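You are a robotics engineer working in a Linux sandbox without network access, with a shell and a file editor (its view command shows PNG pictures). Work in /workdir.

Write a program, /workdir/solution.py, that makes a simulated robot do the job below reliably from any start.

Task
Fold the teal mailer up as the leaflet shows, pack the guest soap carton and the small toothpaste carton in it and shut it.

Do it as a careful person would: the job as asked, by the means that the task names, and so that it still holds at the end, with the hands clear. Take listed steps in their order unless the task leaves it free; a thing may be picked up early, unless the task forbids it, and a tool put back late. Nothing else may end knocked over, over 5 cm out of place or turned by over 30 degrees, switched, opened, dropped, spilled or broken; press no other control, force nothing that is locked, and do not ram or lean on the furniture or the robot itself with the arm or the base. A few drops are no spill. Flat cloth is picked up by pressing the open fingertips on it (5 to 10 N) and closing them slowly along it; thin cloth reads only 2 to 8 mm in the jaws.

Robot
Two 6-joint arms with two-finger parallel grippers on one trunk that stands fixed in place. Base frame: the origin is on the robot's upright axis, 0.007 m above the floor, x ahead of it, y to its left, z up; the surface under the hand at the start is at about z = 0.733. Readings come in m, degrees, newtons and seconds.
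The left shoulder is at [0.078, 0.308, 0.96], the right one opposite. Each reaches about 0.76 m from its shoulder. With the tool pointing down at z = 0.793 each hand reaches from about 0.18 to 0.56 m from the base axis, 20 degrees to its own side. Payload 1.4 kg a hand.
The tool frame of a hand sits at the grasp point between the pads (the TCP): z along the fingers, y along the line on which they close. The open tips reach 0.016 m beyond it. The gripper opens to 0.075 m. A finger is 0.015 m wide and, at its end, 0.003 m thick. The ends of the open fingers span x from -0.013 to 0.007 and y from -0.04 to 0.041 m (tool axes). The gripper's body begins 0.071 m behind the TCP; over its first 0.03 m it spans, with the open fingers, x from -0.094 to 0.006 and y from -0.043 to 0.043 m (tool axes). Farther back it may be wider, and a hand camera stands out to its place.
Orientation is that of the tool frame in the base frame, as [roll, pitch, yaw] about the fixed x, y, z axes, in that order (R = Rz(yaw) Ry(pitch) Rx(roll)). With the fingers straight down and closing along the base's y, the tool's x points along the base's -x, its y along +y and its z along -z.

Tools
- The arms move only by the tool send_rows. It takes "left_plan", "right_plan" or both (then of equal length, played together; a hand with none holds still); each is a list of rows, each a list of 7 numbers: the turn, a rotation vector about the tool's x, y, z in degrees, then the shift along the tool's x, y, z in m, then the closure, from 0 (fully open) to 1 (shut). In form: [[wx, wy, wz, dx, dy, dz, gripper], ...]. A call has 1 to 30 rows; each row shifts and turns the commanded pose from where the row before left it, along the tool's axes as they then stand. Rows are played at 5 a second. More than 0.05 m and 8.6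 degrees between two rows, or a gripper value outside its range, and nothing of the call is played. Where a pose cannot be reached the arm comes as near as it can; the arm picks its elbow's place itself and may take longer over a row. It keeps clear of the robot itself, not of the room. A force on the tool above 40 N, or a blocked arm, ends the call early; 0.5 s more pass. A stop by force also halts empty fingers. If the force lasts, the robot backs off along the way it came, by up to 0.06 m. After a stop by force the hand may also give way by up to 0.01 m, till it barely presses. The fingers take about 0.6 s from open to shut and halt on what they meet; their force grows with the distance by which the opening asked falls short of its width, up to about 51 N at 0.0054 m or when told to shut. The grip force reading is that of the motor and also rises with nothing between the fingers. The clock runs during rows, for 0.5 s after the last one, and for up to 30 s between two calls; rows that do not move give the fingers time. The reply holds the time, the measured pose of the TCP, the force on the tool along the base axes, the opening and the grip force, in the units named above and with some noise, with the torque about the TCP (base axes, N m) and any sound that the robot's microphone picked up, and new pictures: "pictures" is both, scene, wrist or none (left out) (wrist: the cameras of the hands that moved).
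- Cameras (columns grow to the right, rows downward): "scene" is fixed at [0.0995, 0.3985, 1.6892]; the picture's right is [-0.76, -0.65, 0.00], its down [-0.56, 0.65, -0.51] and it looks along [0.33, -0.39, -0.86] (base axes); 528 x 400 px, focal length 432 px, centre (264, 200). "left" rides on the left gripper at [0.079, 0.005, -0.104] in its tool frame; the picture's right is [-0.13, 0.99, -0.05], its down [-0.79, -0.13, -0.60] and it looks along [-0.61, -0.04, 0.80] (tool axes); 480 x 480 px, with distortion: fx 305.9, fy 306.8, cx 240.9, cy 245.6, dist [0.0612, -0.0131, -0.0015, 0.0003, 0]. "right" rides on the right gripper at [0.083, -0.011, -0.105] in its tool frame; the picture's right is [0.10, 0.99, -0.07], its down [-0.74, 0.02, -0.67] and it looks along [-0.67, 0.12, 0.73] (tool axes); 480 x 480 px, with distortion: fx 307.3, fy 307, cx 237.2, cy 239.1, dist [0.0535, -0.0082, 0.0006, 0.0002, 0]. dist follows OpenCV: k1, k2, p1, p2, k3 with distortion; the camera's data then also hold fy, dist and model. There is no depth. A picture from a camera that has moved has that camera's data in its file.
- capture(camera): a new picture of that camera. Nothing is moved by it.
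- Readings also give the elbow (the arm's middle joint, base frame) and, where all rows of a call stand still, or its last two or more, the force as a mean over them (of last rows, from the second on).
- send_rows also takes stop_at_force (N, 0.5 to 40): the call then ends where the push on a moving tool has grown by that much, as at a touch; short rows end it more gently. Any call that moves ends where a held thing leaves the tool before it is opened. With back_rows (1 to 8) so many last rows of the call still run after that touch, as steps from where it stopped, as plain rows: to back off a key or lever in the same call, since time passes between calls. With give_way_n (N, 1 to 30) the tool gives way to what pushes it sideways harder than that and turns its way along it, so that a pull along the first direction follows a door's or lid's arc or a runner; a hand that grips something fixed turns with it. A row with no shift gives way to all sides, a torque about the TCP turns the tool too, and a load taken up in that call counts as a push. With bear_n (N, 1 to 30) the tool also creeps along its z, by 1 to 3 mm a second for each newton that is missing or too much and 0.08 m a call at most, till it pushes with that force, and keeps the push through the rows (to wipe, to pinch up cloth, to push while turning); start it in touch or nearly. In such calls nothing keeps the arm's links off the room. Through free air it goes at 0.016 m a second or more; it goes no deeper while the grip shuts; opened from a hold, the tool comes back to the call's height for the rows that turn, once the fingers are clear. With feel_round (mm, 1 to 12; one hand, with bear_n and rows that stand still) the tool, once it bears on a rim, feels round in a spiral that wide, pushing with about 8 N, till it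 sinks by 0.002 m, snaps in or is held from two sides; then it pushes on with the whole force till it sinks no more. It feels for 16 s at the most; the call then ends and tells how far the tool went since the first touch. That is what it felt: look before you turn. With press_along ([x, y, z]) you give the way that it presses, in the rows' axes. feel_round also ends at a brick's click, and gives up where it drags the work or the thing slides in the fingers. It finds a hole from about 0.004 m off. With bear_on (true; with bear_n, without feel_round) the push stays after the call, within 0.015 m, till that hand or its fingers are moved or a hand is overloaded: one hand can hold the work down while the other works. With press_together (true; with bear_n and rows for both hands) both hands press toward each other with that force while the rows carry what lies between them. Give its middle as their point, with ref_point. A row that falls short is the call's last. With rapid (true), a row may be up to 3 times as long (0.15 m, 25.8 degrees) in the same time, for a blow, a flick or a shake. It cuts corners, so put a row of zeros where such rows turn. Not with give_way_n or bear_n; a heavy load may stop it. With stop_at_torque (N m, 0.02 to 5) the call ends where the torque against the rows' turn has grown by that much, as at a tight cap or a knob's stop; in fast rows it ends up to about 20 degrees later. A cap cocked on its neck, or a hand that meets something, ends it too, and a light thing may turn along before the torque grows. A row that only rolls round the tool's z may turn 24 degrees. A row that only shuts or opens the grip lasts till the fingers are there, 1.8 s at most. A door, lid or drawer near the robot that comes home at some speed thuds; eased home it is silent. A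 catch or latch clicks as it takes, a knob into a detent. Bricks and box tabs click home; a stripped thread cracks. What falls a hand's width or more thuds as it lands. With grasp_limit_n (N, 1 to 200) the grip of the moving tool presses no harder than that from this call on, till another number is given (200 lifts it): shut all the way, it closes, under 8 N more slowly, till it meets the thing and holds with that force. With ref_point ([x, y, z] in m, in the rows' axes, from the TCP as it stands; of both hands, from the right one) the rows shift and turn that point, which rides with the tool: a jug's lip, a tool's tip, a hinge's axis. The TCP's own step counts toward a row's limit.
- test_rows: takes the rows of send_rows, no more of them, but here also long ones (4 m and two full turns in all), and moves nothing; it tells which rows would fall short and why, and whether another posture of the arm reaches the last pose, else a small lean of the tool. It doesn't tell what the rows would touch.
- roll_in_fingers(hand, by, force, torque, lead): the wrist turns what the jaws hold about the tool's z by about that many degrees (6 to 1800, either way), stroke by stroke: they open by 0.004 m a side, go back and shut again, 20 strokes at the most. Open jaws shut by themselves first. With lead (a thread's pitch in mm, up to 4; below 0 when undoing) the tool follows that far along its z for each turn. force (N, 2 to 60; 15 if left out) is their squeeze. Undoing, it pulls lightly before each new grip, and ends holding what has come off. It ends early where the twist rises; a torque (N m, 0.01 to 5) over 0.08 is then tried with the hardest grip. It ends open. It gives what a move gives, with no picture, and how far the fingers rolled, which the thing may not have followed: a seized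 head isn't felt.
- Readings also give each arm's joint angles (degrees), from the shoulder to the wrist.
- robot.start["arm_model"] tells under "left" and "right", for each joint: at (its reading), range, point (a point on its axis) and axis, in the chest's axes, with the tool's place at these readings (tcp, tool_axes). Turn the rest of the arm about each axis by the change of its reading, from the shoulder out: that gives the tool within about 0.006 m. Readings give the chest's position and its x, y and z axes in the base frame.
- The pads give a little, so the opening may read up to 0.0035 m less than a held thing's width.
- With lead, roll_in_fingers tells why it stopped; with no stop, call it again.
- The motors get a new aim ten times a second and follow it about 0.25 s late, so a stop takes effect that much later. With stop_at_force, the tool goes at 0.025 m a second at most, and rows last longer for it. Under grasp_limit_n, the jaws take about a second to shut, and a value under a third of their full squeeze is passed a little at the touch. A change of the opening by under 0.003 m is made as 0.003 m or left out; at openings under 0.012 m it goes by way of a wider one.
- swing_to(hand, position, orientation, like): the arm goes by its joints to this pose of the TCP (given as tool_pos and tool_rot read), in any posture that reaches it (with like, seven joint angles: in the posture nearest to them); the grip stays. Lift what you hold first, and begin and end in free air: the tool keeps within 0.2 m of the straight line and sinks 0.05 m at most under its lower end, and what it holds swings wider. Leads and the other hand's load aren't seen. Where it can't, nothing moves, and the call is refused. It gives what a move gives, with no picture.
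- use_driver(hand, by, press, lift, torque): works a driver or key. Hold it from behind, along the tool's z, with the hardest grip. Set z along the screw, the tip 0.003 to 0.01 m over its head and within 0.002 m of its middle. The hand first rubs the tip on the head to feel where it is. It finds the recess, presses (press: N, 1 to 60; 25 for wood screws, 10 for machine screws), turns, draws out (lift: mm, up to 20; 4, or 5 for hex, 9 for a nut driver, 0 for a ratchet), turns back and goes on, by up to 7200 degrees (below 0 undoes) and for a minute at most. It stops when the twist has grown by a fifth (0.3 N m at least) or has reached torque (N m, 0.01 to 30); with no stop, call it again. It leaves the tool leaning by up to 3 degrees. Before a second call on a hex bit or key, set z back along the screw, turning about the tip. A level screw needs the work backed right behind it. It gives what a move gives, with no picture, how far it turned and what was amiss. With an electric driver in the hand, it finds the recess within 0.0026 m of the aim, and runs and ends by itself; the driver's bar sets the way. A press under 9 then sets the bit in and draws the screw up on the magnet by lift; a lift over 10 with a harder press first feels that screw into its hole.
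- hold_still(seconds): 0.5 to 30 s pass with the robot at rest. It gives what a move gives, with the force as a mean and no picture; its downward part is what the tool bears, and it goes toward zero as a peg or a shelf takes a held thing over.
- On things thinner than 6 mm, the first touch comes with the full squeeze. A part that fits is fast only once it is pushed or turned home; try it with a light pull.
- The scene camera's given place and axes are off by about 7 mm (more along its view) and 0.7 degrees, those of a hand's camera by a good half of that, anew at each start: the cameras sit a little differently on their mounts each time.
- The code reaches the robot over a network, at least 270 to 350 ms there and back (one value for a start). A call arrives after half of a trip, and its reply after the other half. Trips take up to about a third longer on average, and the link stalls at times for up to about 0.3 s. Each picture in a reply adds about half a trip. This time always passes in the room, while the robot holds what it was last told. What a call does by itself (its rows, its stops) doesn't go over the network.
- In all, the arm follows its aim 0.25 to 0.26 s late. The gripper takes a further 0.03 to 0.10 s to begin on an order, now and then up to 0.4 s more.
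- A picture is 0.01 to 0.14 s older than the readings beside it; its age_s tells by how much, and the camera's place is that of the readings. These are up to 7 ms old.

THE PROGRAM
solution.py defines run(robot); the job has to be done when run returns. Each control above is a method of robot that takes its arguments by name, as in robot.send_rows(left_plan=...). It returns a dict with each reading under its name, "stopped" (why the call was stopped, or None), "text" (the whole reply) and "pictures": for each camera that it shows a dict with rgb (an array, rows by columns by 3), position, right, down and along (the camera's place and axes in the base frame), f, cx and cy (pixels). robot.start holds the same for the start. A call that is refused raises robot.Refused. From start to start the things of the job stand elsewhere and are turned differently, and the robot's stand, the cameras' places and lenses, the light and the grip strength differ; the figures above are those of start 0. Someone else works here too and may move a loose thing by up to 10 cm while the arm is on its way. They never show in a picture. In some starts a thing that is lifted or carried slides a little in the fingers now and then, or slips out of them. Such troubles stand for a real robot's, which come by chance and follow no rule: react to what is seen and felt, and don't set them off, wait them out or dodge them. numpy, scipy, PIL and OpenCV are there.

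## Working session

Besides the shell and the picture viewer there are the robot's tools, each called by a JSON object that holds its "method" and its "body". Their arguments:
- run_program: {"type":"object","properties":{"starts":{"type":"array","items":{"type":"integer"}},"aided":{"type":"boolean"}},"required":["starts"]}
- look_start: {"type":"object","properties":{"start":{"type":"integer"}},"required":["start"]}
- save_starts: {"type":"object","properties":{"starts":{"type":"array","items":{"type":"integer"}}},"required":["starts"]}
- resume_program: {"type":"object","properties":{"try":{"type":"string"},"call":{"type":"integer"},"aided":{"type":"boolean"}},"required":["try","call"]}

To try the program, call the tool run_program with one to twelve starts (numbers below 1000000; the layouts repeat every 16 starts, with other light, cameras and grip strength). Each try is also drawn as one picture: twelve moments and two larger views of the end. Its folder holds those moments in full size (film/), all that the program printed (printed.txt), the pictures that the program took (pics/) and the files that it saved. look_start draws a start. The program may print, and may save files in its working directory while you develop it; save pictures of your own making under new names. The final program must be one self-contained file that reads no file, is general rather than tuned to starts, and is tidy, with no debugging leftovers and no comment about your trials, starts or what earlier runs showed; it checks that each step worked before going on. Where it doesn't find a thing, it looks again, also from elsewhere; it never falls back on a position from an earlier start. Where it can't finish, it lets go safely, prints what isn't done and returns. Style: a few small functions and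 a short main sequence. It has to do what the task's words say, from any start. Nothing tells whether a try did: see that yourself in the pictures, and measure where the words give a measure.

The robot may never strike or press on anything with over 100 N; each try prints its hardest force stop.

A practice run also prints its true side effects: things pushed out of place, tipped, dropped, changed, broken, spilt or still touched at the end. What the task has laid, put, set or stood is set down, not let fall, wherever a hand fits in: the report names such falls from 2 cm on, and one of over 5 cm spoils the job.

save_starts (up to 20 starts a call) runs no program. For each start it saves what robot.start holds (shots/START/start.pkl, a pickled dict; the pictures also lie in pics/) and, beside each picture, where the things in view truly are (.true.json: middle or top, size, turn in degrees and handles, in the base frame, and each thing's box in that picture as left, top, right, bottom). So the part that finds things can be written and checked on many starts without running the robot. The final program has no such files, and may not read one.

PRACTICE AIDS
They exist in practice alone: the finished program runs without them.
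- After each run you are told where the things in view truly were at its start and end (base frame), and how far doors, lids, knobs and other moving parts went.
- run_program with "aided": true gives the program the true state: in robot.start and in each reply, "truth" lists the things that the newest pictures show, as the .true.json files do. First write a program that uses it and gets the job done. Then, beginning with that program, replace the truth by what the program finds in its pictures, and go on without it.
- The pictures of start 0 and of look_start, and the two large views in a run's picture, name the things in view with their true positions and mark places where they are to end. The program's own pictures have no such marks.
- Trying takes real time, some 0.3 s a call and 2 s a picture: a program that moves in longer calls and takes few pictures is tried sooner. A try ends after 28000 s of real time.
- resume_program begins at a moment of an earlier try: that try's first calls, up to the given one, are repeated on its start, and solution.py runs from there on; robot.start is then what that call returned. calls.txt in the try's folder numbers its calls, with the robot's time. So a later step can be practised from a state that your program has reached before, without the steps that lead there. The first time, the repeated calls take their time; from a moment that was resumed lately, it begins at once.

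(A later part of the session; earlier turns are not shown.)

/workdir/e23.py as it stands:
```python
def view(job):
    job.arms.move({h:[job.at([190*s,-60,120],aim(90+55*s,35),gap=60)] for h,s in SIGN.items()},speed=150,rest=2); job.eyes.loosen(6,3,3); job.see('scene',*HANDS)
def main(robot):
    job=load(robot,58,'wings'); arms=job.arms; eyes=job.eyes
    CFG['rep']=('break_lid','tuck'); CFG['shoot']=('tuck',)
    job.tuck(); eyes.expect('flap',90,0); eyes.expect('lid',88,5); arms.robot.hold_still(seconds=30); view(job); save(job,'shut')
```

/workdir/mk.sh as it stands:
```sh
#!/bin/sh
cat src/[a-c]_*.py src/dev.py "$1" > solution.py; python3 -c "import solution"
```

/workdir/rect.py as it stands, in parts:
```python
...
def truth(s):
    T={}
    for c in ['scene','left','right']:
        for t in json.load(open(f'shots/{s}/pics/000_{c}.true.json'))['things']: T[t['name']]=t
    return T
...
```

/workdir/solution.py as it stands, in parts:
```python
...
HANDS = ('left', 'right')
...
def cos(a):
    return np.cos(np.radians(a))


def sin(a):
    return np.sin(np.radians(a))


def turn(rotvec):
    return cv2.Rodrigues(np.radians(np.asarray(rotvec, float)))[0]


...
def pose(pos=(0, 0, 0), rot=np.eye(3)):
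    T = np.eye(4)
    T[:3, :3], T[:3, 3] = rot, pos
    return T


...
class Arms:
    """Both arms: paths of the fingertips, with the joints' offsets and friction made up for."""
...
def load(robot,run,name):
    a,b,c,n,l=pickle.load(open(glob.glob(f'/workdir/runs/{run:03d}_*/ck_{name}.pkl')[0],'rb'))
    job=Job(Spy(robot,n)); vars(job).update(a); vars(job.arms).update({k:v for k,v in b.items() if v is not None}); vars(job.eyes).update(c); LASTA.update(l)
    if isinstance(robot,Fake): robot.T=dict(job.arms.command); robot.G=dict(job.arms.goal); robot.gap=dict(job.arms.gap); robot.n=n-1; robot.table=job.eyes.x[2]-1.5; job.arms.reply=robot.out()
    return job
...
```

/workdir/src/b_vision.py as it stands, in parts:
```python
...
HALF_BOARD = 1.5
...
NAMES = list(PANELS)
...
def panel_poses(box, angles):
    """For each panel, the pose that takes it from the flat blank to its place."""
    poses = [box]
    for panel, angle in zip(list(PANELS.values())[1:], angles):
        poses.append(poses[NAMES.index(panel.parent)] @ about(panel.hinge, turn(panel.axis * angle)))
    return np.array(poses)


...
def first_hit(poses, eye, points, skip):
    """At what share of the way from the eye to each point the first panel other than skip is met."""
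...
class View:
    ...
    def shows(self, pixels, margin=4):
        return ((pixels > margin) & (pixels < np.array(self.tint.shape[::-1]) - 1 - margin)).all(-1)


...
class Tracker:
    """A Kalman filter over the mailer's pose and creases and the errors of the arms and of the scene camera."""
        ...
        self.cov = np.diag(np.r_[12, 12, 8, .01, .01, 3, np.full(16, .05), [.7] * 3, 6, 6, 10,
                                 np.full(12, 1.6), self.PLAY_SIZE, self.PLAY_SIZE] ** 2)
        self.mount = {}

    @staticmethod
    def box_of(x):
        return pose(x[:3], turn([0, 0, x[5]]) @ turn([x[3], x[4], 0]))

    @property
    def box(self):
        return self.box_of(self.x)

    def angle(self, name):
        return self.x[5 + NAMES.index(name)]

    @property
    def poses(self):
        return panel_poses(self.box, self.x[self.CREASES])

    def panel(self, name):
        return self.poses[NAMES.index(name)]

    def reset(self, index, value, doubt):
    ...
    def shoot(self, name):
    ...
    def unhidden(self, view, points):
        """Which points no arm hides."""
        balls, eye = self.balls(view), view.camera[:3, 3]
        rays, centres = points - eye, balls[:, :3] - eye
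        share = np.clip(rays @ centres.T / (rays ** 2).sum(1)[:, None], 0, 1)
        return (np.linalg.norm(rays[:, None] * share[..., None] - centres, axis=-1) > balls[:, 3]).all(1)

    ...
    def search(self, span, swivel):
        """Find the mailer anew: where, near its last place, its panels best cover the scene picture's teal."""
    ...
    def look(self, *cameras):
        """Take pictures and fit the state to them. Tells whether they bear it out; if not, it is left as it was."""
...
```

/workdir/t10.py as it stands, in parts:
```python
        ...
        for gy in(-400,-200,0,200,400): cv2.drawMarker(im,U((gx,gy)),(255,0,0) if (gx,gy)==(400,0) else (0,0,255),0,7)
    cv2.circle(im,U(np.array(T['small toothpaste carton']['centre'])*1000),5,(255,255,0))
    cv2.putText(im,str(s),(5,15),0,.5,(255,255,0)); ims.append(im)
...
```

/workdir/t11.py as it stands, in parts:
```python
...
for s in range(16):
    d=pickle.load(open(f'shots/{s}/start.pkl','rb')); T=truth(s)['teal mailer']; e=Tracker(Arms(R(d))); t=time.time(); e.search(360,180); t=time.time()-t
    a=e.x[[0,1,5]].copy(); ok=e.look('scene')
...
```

View /workdir/v/a.png

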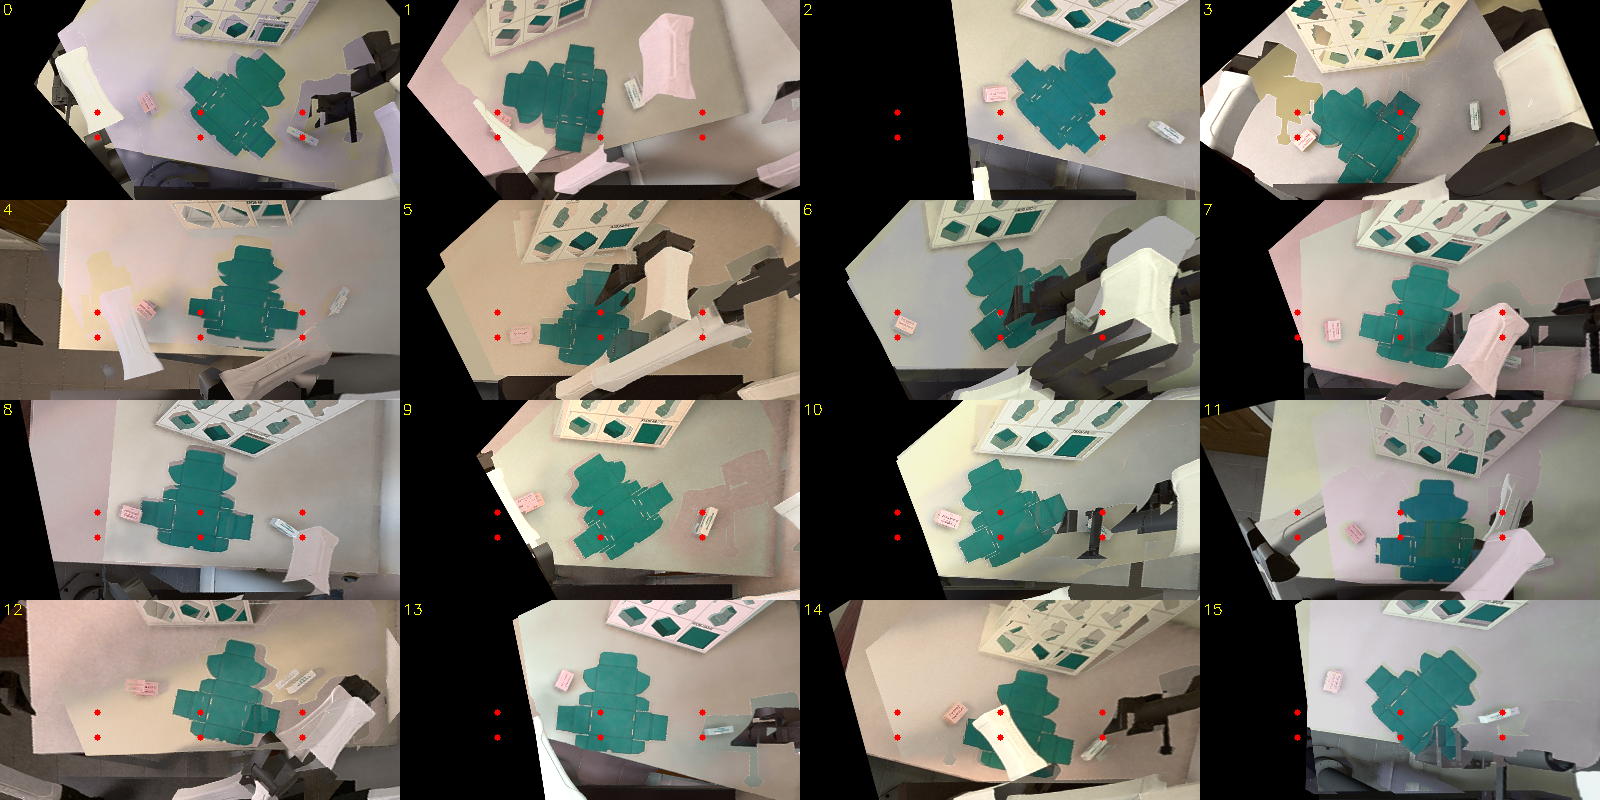

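```bash
cd /workdir && cat >> src/b_vision.py <<'EOF'


# ---------------------------------------------------------------- the table and the cartons

Carton = namedtuple('Carton', 'name length width redness')
SOAP, TOOTHPASTE = Carton('soap', 78, 50, .15), Carton('toothpaste', 105, 28, -.15)
CELL = 2.5
GRID = np.moveaxis(np.mgrid[130:730:CELL, -800:800:CELL, :1][..., 0], 0, -1)


def disc(radius):
    return cv2.getStructuringElement(cv2.MORPH_ELLIPSE, (int(radius / CELL) * 2 + 1,) * 2)


class TableMap:
    """A hand's picture laid out on the table: how much redder than the table each cell is, and how rough."""

    def __init__(self, eyes, hand):
        view = eyes.shoot(hand)
        self.level = eyes.x[2] - HALF_BOARD
        points = GRID + [0, 0, self.level + 13]
        pixels, coarse = np.float32(view.pixels(points)), points[2::4, 2::4]
        rays = coarse.reshape(-1, 3)
        free = eyes.unhidden(view, rays) & np.isinf(first_hit(eyes.poses, view.camera[:3, 3], rays, -1))
        free = np.kron(free.reshape(coarse.shape[:2]), np.ones((4, 4), bool)) & view.shows(pixels)
        self.known = np.float32(cv2.erode(np.uint8(free), disc(6)))
        light = np.log(cv2.remap(cv2.GaussianBlur(view.rgb, (0, 0), 1.2), pixels, None, cv2.INTER_LINEAR) + 8)
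        self.redness = np.float32(light @ [1, -.6, -.4])
        self.redness -= np.median(self.redness[self.known > 0]) if self.known.any() else 0
        self.rough = np.float32(cv2.morphologyEx(light, cv2.MORPH_GRADIENT, disc(3)).max(2) > .09) * self.known

    def find(self, carton):
        """The carton's pose on the table, or None: a rough patch of its size and tint with bare table round it."""
        x, y = np.mgrid[-95:96:CELL, -95:96:CELL]
        ring = np.float32(abs(np.hypot(x, y) - 83) < 12)
        seen = cv2.filter2D(self.known, -1, ring / ring.sum())
        clutter = cv2.filter2D(self.rough, -1, ring / ring.sum()) / (seen + .05) + (seen < .2)
        tint = np.float32(np.interp(self.redness / carton.redness, [0, 1, 5, 7], [0, 1, 1, -1])) * self.known
        best = (-np.inf,)
        for heading in range(-90, 90, 5):
            out = np.maximum(abs(x * cos(heading) + y * sin(heading)) - carton.length / 2,
                             abs(y * cos(heading) - x * sin(heading)) - carton.width / 2)
            inside, rim = np.float32(np.clip(.5 - out / 4, 0, 1)), np.float32(np.clip(2 - abs(out - 7) / 3, 0, 1))
            score = cv2.filter2D(tint + self.rough / 4, -1, inside / inside.sum()) - cv2.filter2D(abs(tint), -1, rim / rim.sum())
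            score -= 2 * clutter
            best = max(best, (score.max(), heading, *GRID.reshape(-1, 3)[score.argmax(), :2]))
        self.best = best
        return pose([*best[2:], self.level], turn([0, 0, best[1]])) if best[0] > .35 else None
EOF
python3 - <<'EOF'
s=open('src/b_vision.py').read()
s=s.replace('''    def panel(self, name):
        return panel_poses(self.box, self.x[self.CREASES])[NAMES.index(name)]
''','''    @property
    def poses(self):
        return panel_poses(self.box, self.x[self.CREASES])

    def panel(self, name):
        return self.poses[NAMES.index(name)]
''')
open('src/b_vision.py','w').write(s)
EOF
./mk.sh e23.py; cat > t14.py <<'EOF'
from solution import *
import json
class R:
    def __init__(s,d): s.start=d
    def capture(s,camera): return s.start
for s in list(range(32))+[36,52,38,54]:
    d=pickle.load(open(f'shots/{s}/start.pkl','rb')); T={}; V={}
    for c in('scene','left','right'):
        for t in json.load(open(f'shots/{s}/pics/000_{c}.true.json'))['things']: T[t['name']]=t; V[c,t['name']]=t.get('box')
    eyes=Tracker(Arms(R(d))); eyes.search(360,180); eyes.look('scene'); eyes.look(*HANDS); o=[]
    for h in HANDS:
        t0=time.time(); m=TableMap(eyes,h)
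        for c,n in (SOAP,'guest soap carton'),(TOOTHPASTE,'small toothpaste carton'):
            if n not in T: continue
            m.find(c); b=m.best; e=np.array(b[2:])-np.array(T[n]['centre'][:2])*1000
            o.append(f"{h[0]}{c.name[0]} {b[0]:.2f} "+(f"{e.round().astype(int)} {(b[1]-T[n]['yaw']+90)%180-90:.0f}" if np.linalg.norm(e)<50 else 'x'+('!!' if b[0]>.25 else ''))) 
    print(s,' | '.join(o))
print(time.time()-t0)
EOF
python3 t14.py
```

```text
0 ls 0.87 [-2 26] 6 | lt 0.30 x!! | rs 0.18 x | rt 0.67 [-6 18] 1
1 ls 0.75 [6 2] -3 | lt 0.48 x!! | rs 0.44 x!! | rt 0.35 x!!
2 ls 0.47 [-28  38] 59 | lt 0.08 x | rs 0.15 x | rt 0.07 x
3 ls 0.74 [ 4 -4] 1 | lt 0.15 x | rs 0.20 x | rt 0.65 [-2  8] -4
4 ls 0.87 [-24 -25] 83 | lt 0.14 x | rs 0.26 x!! | rt 0.61 [ 5 -6] 17
5 ls 0.41 [ 12 -14] -16 | lt 0.18 x | rs 0.24 x | rt 0.65 [6 5] -2
6 ls 0.66 [  2 -30] -45 | lt 0.15 x | rs 0.14 x | rt 0.65 [3 2] -1
7 ls 0.82 [ 2 -6] 0 | lt 0.19 x | rs 0.11 x | rt 0.31 [18 22] 24
8 ls 0.27 x!! | lt 0.14 x | rs 0.19 [-23 -32] -59 | rt 0.54 [ 0 10] 3
9 ls 0.78 [  5 -11] 0 | lt 0.18 x | rs 0.27 x!! | rt 0.30 [-22   7] 57
10 ls 0.72 [-9 -8] -10 | lt 0.46 x!! | rs 0.19 x | rt 0.59 [-6  6] 0
11 ls 0.91 [8 4] -2 | lt 0.16 x | rs 0.18 x | rt 0.25 x
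12 ls 0.81 [ 20 -22] 28 | lt 0.19 x | rs 0.25 x!! | rt 0.09 x
13 ls 0.21 x | lt 0.16 x | rs 0.67 [  0 -22] 1 | rt 0.34 x!!
14 ls 0.58 [-14  -4] -13 | lt 0.29 x!! | rs 0.28 x!! | rt 0.78 [ 4 -5] 0
15 ls 0.12 x | lt 0.08 x | rs 0.38 x!! | rt 0.24 [ 15 -42] 73
16 ls 0.80 [ -2 -24] 1 | lt 0.50 x!! | rs 0.19 x | rt 0.60 [-13 -12] 1
17 ls 0.76 [18 -8] -88 | lt 0.45 [28 26] -45 | rs 0.37 x!! | rt 0.18 x
18 ls 0.31 x!! | lt 0.13 x | rs 0.08 x | rt 0.34 x!!
19 ls 0.84 [-6  3] 1 | lt 0.19 x | rs 0.29 x!! | rt 0.57 [-2 10] 1
20 ls 0.94 [-14 -30] 83 | lt 0.24 x | rs 0.20 x | rt 0.45 [ 22 -14] 27
21 ls 0.60 [0 2] -1 | lt 0.16 x | rs 0.19 x | rt 0.56 [6 8] -2
22 ls 0.85 [  6 -22] -15 | lt 0.21 x | rs 0.19 x | rt 0.52 [6 0] -1
23 ls 0.90 [-2 -8] 0 | lt 0.34 x!! | rs 0.22 x | rt 0.59 [ 2 16] 4
24 ls 0.89 [ 2 -4] -4 | lt 0.27 [38 18] 83 | rs 0.17 x | rt 0.63 [2 0] -2
25 ls 0.79 [ -5 -16] 0 | lt 0.16 x | rs 0.19 x | rt 0.54 [ 0 10] -3
26 ls 0.71 [-4 -8] -5 | lt 0.19 x | rs 0.20 x | rt 0.46 [12 34] 0
27 ls 0.87 [12  0] -2 | lt 0.21 x | rs 0.08 x | rt 0.05 x
28 ls 0.12 x | lt 0.11 x | rs 0.34 x!! | rt 0.14 x
29 ls 0.21 x | lt 0.23 x | rs 0.69 [  2 -15] 6 | rt 0.68 [ 4 16] 2
30 ls 0.77 [-14  -2] 87 | lt 0.21 x | rs 0.22 x | rt 0.66 [ 2 -8] 0
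31 ls 0.02 x | lt 0.04 x | rs 0.68 [-21   1] 61 | rt 0.65 [-12  13] 3
36 ls 0.49 [-24 -15] 73 | lt 0.12 x | rs 0.28 x!! | rt 0.74 [-8  4] 2
52 ls 0.82 [-18 -22] 78 | lt 0.20 x | rs 0.13 x | rt 0.56 [-2 -2] 2
38 ls 0.72 [ 4 -8] -5 | lt 0.15 x | rs 0.34 x!! | rt 0.64 [ 6 -8] -1
54 ls 0.77 [-1  0] -5 | lt 0.23 x | rs 0.13 x | rt 0.54 [  0 -10] 4
0.7324309349060059
```

```bash
cd /workdir && python3 - <<'EOF'
s=open('src/b_vision.py').read()
a=s.index("class TableMap:")
s=s[:a]+'''def mean_over(image, shape):
    return cv2.filter2D(np.float32(image), -1, np.float32(shape / shape.sum()))


class TableMap:
    """A hand's picture laid out on the table: how much redder than the table each cell is, and how rough."""

    def __init__(self, eyes, hand):
        view = eyes.shoot(hand)
        self.level = eyes.x[2] - HALF_BOARD
        low, high = (np.float32(view.pixels(GRID + [0, 0, self.level + height])) for height in (1, 19))
        coarse = GRID[2::4, 2::4] + [0, 0, self.level + 19]
        points = coarse.reshape(-1, 3)
        free = eyes.unhidden(view, points) & np.isinf(first_hit(eyes.poses, view.camera[:3, 3], points, -1))
        free = np.kron(free.reshape(coarse.shape[:2]), np.ones((4, 4), bool)) & view.shows(high)
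        self.known = cv2.erode(np.uint8(free), disc(5)) > 0
        light = np.log(cv2.GaussianBlur(view.rgb, (0, 0), 1.2) + 8)
        low, high = (cv2.remap(light, pixels, None, cv2.INTER_LINEAR, borderMode=cv2.BORDER_REPLICATE) for pixels in (low, high))
        self.rough = (cv2.morphologyEx(high, cv2.MORPH_GRADIENT, disc(3)).max(2) > .09) & self.known
        bare = self.known & (cv2.dilate(np.uint8(self.rough), disc(8)) == 0)
        self.bare = bare & (abs(high - np.median(high[bare], 0)).max(2) < .6) if bare.any() else bare
        table = mean_over(high @ [1, -.6, -.4] * self.bare, disc(110)) / (mean_over(self.bare, disc(110)) + 1e-4)
        self.redness = np.array([low, high]) @ [1, -.6, -.4] - table

    def find(self, carton):
        """The carton's pose on the table, or None: a printed patch of its size and tint with bare table round it."""
        x, y = np.mgrid[-95:96:CELL, -95:96:CELL]
        ring = abs(np.hypot(x, y) - 83) < 12
        clutter = 1 - mean_over(self.bare, ring) / (mean_over(self.known, ring) + .03)
        foot, top = np.interp(self.redness / carton.redness, [.1, 1, 5, 7], [0, 1, 1, -1]) * self.known
        solid = np.minimum(abs(foot), abs(top))
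        best = (-np.inf,)
        for heading in range(-90, 90, 5):
            out = np.maximum(abs(x * cos(heading) + y * sin(heading)) - carton.length / 2,
                             abs(y * cos(heading) - x * sin(heading)) - carton.width / 2)
            inside, rim = np.clip(.5 - out / 4, 0, 1), np.clip(2 - abs(out - 7) / 3, 0, 1)
            score = mean_over(top + solid + self.rough, inside) / 2 - mean_over(solid, rim) - clutter
            best = max(best, (score.max(), heading, *GRID.reshape(-1, 3)[score.argmax(), :2]))
        self.best = best
        return pose([*best[2:], self.level], turn([0, 0, best[1]])) if best[0] > .4 else None

    def free_spot(self, wish):
        """The spot nearest to the wished one, and no nearer to the bench's middle, with bare table all round."""
        good = (mean_over(self.known & ~self.bare, disc(70)) < .01) & (mean_over(self.bare, disc(70)) > .6)
        spots = GRID[good & (GRID[..., 1] / wish[1] > .95)]
        return spots[np.linalg.norm(spots[:, :2] - wish, axis=1).argmin()] + [0, 0, self.level] if len(spots) else None
'''
open('src/b_vision.py','w').write(s)
EOF
./mk.sh e23.py; python3 t14.py
```

```text
0 ls 0.97 [-2 29] 11 | lt 0.29 x!! | rs 0.26 x!! | rt 0.67 [-6 20] 1
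1 ls 0.87 [-2  7] -3 | lt 0.45 x!! | rs 0.49 x!! | rt 0.39 x!!
2 ls 0.41 x!! | lt 0.14 x | rs 0.25 [-28 -14] -71 | rt 0.09 x
3 ls 0.59 [ 6 -7] -4 | lt 0.17 x | rs 0.33 x!! | rt 0.86 [-4  8] -4
4 ls 0.98 [-28 -22] 83 | lt 0.28 x!! | rs 0.41 x!! | rt 0.63 [-5 -6] 27
5 ls 0.44 [  2 -14] 4 | lt 0.22 x | rs 0.26 x!! | rt 0.78 [4 0] -2
6 ls 0.77 [  2 -32] -45 | lt 0.28 x!! | rs 0.30 x!! | rt 0.73 [0 2] -1
7 ls 0.87 [ 2 -8] 0 | lt 0.34 x!! | rs 0.13 x | rt 0.31 [20 16] 29
8 ls 0.09 x | lt 0.12 x | rs 0.27 x!! | rt 0.60 [2 8] -2
9 ls 1.08 [ 0 -1] 0 | lt 0.34 x!! | rs 0.35 x!! | rt 0.38 [-40  -3] 57
10 ls 0.98 [-6 -4] 0 | lt 0.70 x!! | rs 0.36 x!! | rt 0.74 [2 6] 5
11 ls 1.04 [8 4] -2 | lt 0.25 x!! | rs 0.06 x | rt -0.01 x
12 ls 0.97 [ 15 -14] 28 | lt 0.32 x!! | rs 0.44 x!! | rt 0.14 x
13 ls 0.23 x | lt 0.24 x | rs 0.69 [  0 -12] 6 | rt 0.43 x!!
14 ls 0.62 [-14  -6] -18 | lt 0.31 x!! | rs 0.31 x!! | rt 0.79 [ 2 -2] 0
15 ls 0.21 x | lt 0.09 x | rs 0.50 x!! | rt 0.36 x!!
16 ls 1.01 [ -6 -18] 1 | lt 0.42 x!! | rs 0.29 x!! | rt 0.61 [-16 -15] 1
17 ls 1.06 [6 4] 2 | lt 0.38 x!! | rs 0.56 x!! | rt 0.14 x
18 ls 0.30 x!! | lt 0.16 x | rs 0.03 x | rt 0.36 x!!
19 ls 0.99 [-4  3] 1 | lt 0.31 x!! | rs 0.43 x!! | rt 0.59 [-6  6] 1
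20 ls 0.96 [-18 -28] 83 | lt 0.26 x!! | rs 0.33 x!! | rt 0.47 [ 10 -14] 27
21 ls 0.71 [2 2] -1 | lt 0.30 x!! | rs 0.34 x!! | rt 0.69 [2 5] -2
22 ls 0.91 [  9 -25] -35 | lt 0.37 x!! | rs 0.17 x | rt 0.41 [10  4] -11
23 ls 1.01 [ -5 -10] 0 | lt 0.32 x!! | rs 0.34 x!! | rt 0.59 [ 0 12] 4
24 ls 0.93 [  0 -10] 1 | lt 0.22 [32 23] 78 | rs 0.34 x!! | rt 0.65 [2 0] -7
25 ls 1.00 [-8 -8] 0 | lt 0.29 x!! | rs 0.29 x!! | rt 0.63 [-8 12] -8
26 ls 0.98 [-2 -4] 0 | lt 0.30 x!! | rs 0.31 x!! | rt 0.52 [ 7 22] 20
27 ls 1.06 [12  0] -2 | lt 0.31 x!! | rs 0.00 x | rt 0.02 x
28 ls 0.11 x | lt 0.23 x | rs 0.51 x!! | rt 0.21 x
29 ls 0.15 x | lt 0.34 x!! | rs 0.88 [  2 -10] 6 | rt 0.71 [ 2 22] 2
30 ls 0.76 [-22  -6] 82 | lt 0.20 x | rs 0.32 x!! | rt 0.70 [ 2 -8] 0
31 ls -0.03 x | lt -0.02 x | rs 0.66 [-21  -4] 56 | rt 0.65 [-15  16] 8
36 ls 0.46 [-28 -10] 83 | lt 0.19 x | rs 0.40 x!! | rt 0.73 [-15   6] 2
52 ls 0.86 [-24 -18] 73 | lt 0.20 x | rs 0.16 x | rt 0.49 [-8  4] 2
38 ls 0.82 [ 2 -8] -5 | lt 0.25 x!! | rs 0.35 x!! | rt 0.74 [  6 -10] -1
54 ls 0.94 [-1  0] -5 | lt 0.27 x!! | rs 0.24 x | rt 0.61 [ -2 -18] 4
0.7054173946380615
```

```bash
cd /workdir && ls && cat src/a_motion.py
```

```text
bot0.py
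cal13.pkl
crop.py
dry.py
e0.py
e1.py
e10.py
e11.py
e12.py
e13.py
e14.py
e15.py
e16.py
e17.py
e18.py
e19.py
e2.py
e20.py
e21.py
e22.py
e23.py
e3.py
e4.py
e5.py
e6.py
e7.py
e8.py
e9.py
geo.py
kin.py
kin0.py
lib0.py
mk.sh
model.py
mont.py
pics
plot.py
rect.py
relook.py
runs
shots
solution.py
src
src_run59
start0
t1.py
t10.py
t11.py
t12.py
t13.py
t14.py
t2.py
t3.py
t4.py
t5.py
t6.py
t7.py
t7b.py
t8.py
t9.py
v
"""Fold the teal mailer, pack the soap and the toothpaste, and shut the lid.

Lengths are in mm and angles in degrees. A pose is a 4 x 4 matrix; a hand's pose is that of its fingertips.
The box frame sits in the middle of the mailer's floor: x to its right wall, y to its back wall, z up.
"""
import re
from collections import namedtuple

import cv2
import numpy as np
from scipy.ndimage import map_coordinates
from scipy.optimize import least_squares
from scipy.spatial.transform import Rotation

HANDS = ('left', 'right')
SIGN = {'left': -1, 'right': 1}


class Trouble(Exception):
    """A step could not be done."""


# ---------------------------------------------------------------- geometry

def unit(v):
    v = np.asarray(v, float)
    return v / np.maximum(np.linalg.norm(v, axis=-1, keepdims=True), 1e-9)


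def cos(a):
    return np.cos(np.radians(a))


def sin(a):
    return np.sin(np.radians(a))


def turn(rotvec):
    return cv2.Rodrigues(np.radians(np.asarray(rotvec, float)))[0]


def rotvec(rot):
    return Rotation.from_matrix(rot).as_rotvec(degrees=True)


def pose(pos=(0, 0, 0), rot=np.eye(3)):
    T = np.eye(4)
    T[:3, :3], T[:3, 3] = rot, pos
    return T


def inverse(T):
    return pose(-T[:3, 3] @ T[:3, :3], T[:3, :3].T)


def apply(T, points):
    return np.asarray(points, float) @ T[:3, :3].T + T[:3, 3]


def about(point, rot):
    return pose(point - rot @ point, rot)


def blend(A, B, t):
    return pose(A[:3, 3] + t * (B - A)[:3, 3], A[:3, :3] @ turn(t * rotvec(A[:3, :3].T @ B[:3, :3])))


def aim(heading, lean=0, roll=0):
    """Fingers down, then leaned to point toward the heading. With no roll the camera looks that way too."""
    return turn([0, 0, heading]) @ turn([0, 180 - lean, 0]) @ turn([0, 0, roll])


# ---------------------------------------------------------------- arm kinematics

UPPER_ARM, FOREARM, ELBOW_BEND, WRIST_LINK = 264, 252.24, 13.76, 74
WRIST_TO_TIP, TIP_TO_TCP = np.array([45, 0, 182.3]), pose([-1, 0, -16])
JOINT_FRICTION = np.array([.5, 1.25, .8, .7, .8, .7])
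JOINT_STIFFNESS = np.array([80, 80, 80, 10, 10, 10])
FULL_OPEN = 75


def shoulder(hand):
    return np.array([60, -300 * SIGN[hand], 960])


def forward(hand, q):
    slopes = np.array([q[1], q[1] + q[2] - ELBOW_BEND, q[1] + q[2] + q[3]])
    links = np.array([UPPER_ARM, FOREARM, WRIST_LINK])
    out, up = 20 + links @ sin(slopes), links @ cos(slopes)
    rot = turn([0, 0, q[0]]) @ turn([0, slopes[2], 0]) @ turn([q[4], 0, 0]) @ turn([0, 0, q[5]])
    return pose(shoulder(hand) + [out * cos(q[0]), out * sin(q[0]), up] + rot @ WRIST_TO_TIP, rot)


def joints(hand, T):
    """The joint angles for a pose, and about how many degrees are left to the nearest limit."""
    wrist = T[:3, 3] - T[:3, :3] @ WRIST_TO_TIP - shoulder(hand)
    yaw = np.arctan2(wrist[1], wrist[0])
    M = turn([0, 0, -np.degrees(yaw)]) @ T[:3, :3]
    pitch = np.arctan2(M[0, 2], M[2, 2]) % (2 * np.pi)
    out, up = np.hypot(*wrist[:2]) - 20 - WRIST_LINK * np.sin(pitch), wrist[2] - WRIST_LINK * np.cos(pitch)
    span = np.hypot(out, up)
    bend = np.arccos(np.clip((span ** 2 - UPPER_ARM ** 2 - FOREARM ** 2) / (2 * UPPER_ARM * FOREARM), -1, 1))
    lift = np.arctan2(out, up) - np.arctan2(FOREARM * np.sin(bend), UPPER_ARM + FOREARM * np.cos(bend))
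    elbow = bend + np.radians(ELBOW_BEND)
    q = np.degrees([yaw, lift, elbow, pitch - lift - elbow, -np.arcsin(np.clip(M[1, 2], -1, 1)),
                    np.arctan2(M[1, 0], M[1, 1])])
    return q, min((UPPER_ARM + FOREARM - span) / 2, *(np.array([140, 118, 175, 88, 88, 118]) - abs(q)))


def levers(hand, q):
    """How far the tips go for each joint's turn, in m a radian."""
    return np.array([(forward(hand, q + d) - forward(hand, q - d))[:3, 3] for d in np.eye(6)]) / np.radians(2000)


Stop = namedtuple('Stop', 'pose force gap speed', defaults=(np.zeros(3), None, None))


class Arms:
    """Both arms: paths of the fingertips, with the joints' offsets and friction made up for."""

    def __init__(self, robot):
        self.robot, self.reply, self.clicks = robot, robot.start, 0
        self.offset = {h: np.zeros(6) for h in HANDS}
        self.command = {h: self.reading(h) for h in HANDS}
        self.goal = dict(self.command)
        self.gap = {h: FULL_OPEN for h in HANDS}
        self.lead = {h: np.zeros(6) for h in HANDS}
        self.force = {h: np.zeros(3) for h in HANDS}

    def reading(self, hand):
        rot = Rotation.from_euler('xyz', self.reply[hand + '_tool_rot'], degrees=True).as_matrix()
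        return pose(np.array(self.reply[hand + '_tool_pos']) * 1000, rot) @ inverse(TIP_TO_TCP)

    def where(self, hand):
        return forward(hand, joints(hand, self.reading(hand))[0] + self.offset[hand])

    def width(self, hand):
        return self.reply[hand + '_gripper_width'] * 1000

    def now(self, hand):
        return Stop(self.goal[hand], self.force[hand], self.gap[hand])

    def correct(self, hand, offset):
        self.goal[hand] = forward(hand, joints(hand, self.goal[hand])[0] + offset - self.offset[hand])
        self.offset[hand] = offset

    def swing(self, hand, T):
        """Set the command outright to a pose given as the motors read it."""
        tcp = T @ TIP_TO_TCP
        angles = Rotation.from_matrix(tcp[:3, :3]).as_euler('xyz', degrees=True)
        self.reply = self.robot.swing_to(hand=hand, position=(tcp[:3, 3] / 1000).tolist(), orientation=angles.tolist())
        self.begin_at(hand, T)

    def begin_at(self, hand, T):
        self.command[hand], self.lead[hand], self.force[hand] = T, np.zeros(6), np.zeros(3)
        self.goal[hand] = forward(hand, joints(hand, T)[0] + self.offset[hand])

    def step(self, hand, stop):
        """The TCP's step that takes the hand on to a stop: each joint's command leads by its friction and its load."""
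        q, room = joints(hand, stop.pose)
        self.lead[hand] = np.clip(self.lead[hand] + (q - joints(hand, self.goal[hand])[0]) / .1, -1, 1)
        load = np.degrees(levers(hand, q) @ stop.force / JOINT_STIFFNESS) if stop.force.any() else 0
        command = forward(hand, q - self.offset[hand] + self.lead[hand] * JOINT_FRICTION + load)
        step = inverse(self.command[hand] @ TIP_TO_TCP) @ command @ TIP_TO_TCP
        self.goal[hand], self.command[hand], self.force[hand], self.gap[hand] = stop.pose, command, stop.force, stop.gap
        return step

    def send(self, moments, **options):
        """Play the first of some moments, each with a stop for every hand that moves. Returns those left to play."""
        plans, ends = {h + '_plan': [] for h in moments[0]}, []
        for moment in moments[:24]:
            steps = {h: self.step(h, stop) for h, stop in moment.items()}
            n = int(max(max(np.linalg.norm(rotvec(T[:3, :3])) / 8, np.linalg.norm(T[:3, 3]) / 48) for T in steps.values())) + 1
            for hand, T in steps.items():
                spin, closure = rotvec(T[:3, :3]) / n, 1 - self.gap[hand] / FULL_OPEN
                plans[hand + '_plan'] += [np.r_[spin, T[:3, 3] @ turn(spin * k) / n / 1000, closure].round(7).tolist() for k in range(n)]
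            ends.append(len(plans[hand + '_plan']))
        self.reply = self.robot.send_rows(pictures='none', **plans, **options)
        self.clicks += self.reply['text'].count('click')
        stopped = self.reply['stopped'] or ''
        if not stopped and 'short' not in self.reply['text']:
            return moments[24:]
        idle = {hand: self.now(hand) for hand in HANDS}
        for hand in HANDS:
            self.begin_at(hand, self.reading(hand))
        if 'left the tool' not in stopped:
            raise Trouble(f'a move ended early: {stopped}')
        played = np.searchsorted(ends, int(re.search(r'row (\d+)', stopped)[1]))
        return [idle | moment for moment in moments[played:]]

    def move(self, paths, speed=100, rest=1, **options):
        """Lead the hands through their lists of stops together, at so many mm a second."""
        moments = [{h: self.now(h) for h in paths}]
        for i in range(max(map(len, paths.values()))):
            legs = {h: (moments[-1][h], path[min(i, len(path) - 1)]) for h, path in paths.items()}
            n = max(max(np.linalg.norm((b.pose - a.pose)[:3, 3]) * 5 / (b.speed or speed),
                        np.linalg.norm(rotvec(a.pose[:3, :3].T @ b.pose[:3, :3])) / 4 + np.linalg.norm(b.force - a.force) / 3, 1)
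                    for a, b in legs.values())
            for t in np.linspace(0, 1, int(np.ceil(n)) + 1)[1:]:
                moments.append({h: Stop(blend(a.pose, b.pose, t), a.force + t * (b.force - a.force),
                                        a.gap if b.gap is None else a.gap + t * (b.gap - a.gap)) for h, (a, b) in legs.items()})
        moments = moments[1:] + moments[-1:] * rest
        for hand in paths:
            for moment in moments:
                if joints(hand, moment[hand].pose)[1] < 1:
                    raise Trouble(f'the {hand} hand cannot reach {moment[hand].pose[:3, 3].round()} {joints(hand, moment[hand].pose)[0].round()}')
        while moments:
            moments = self.send(moments, **options)
```

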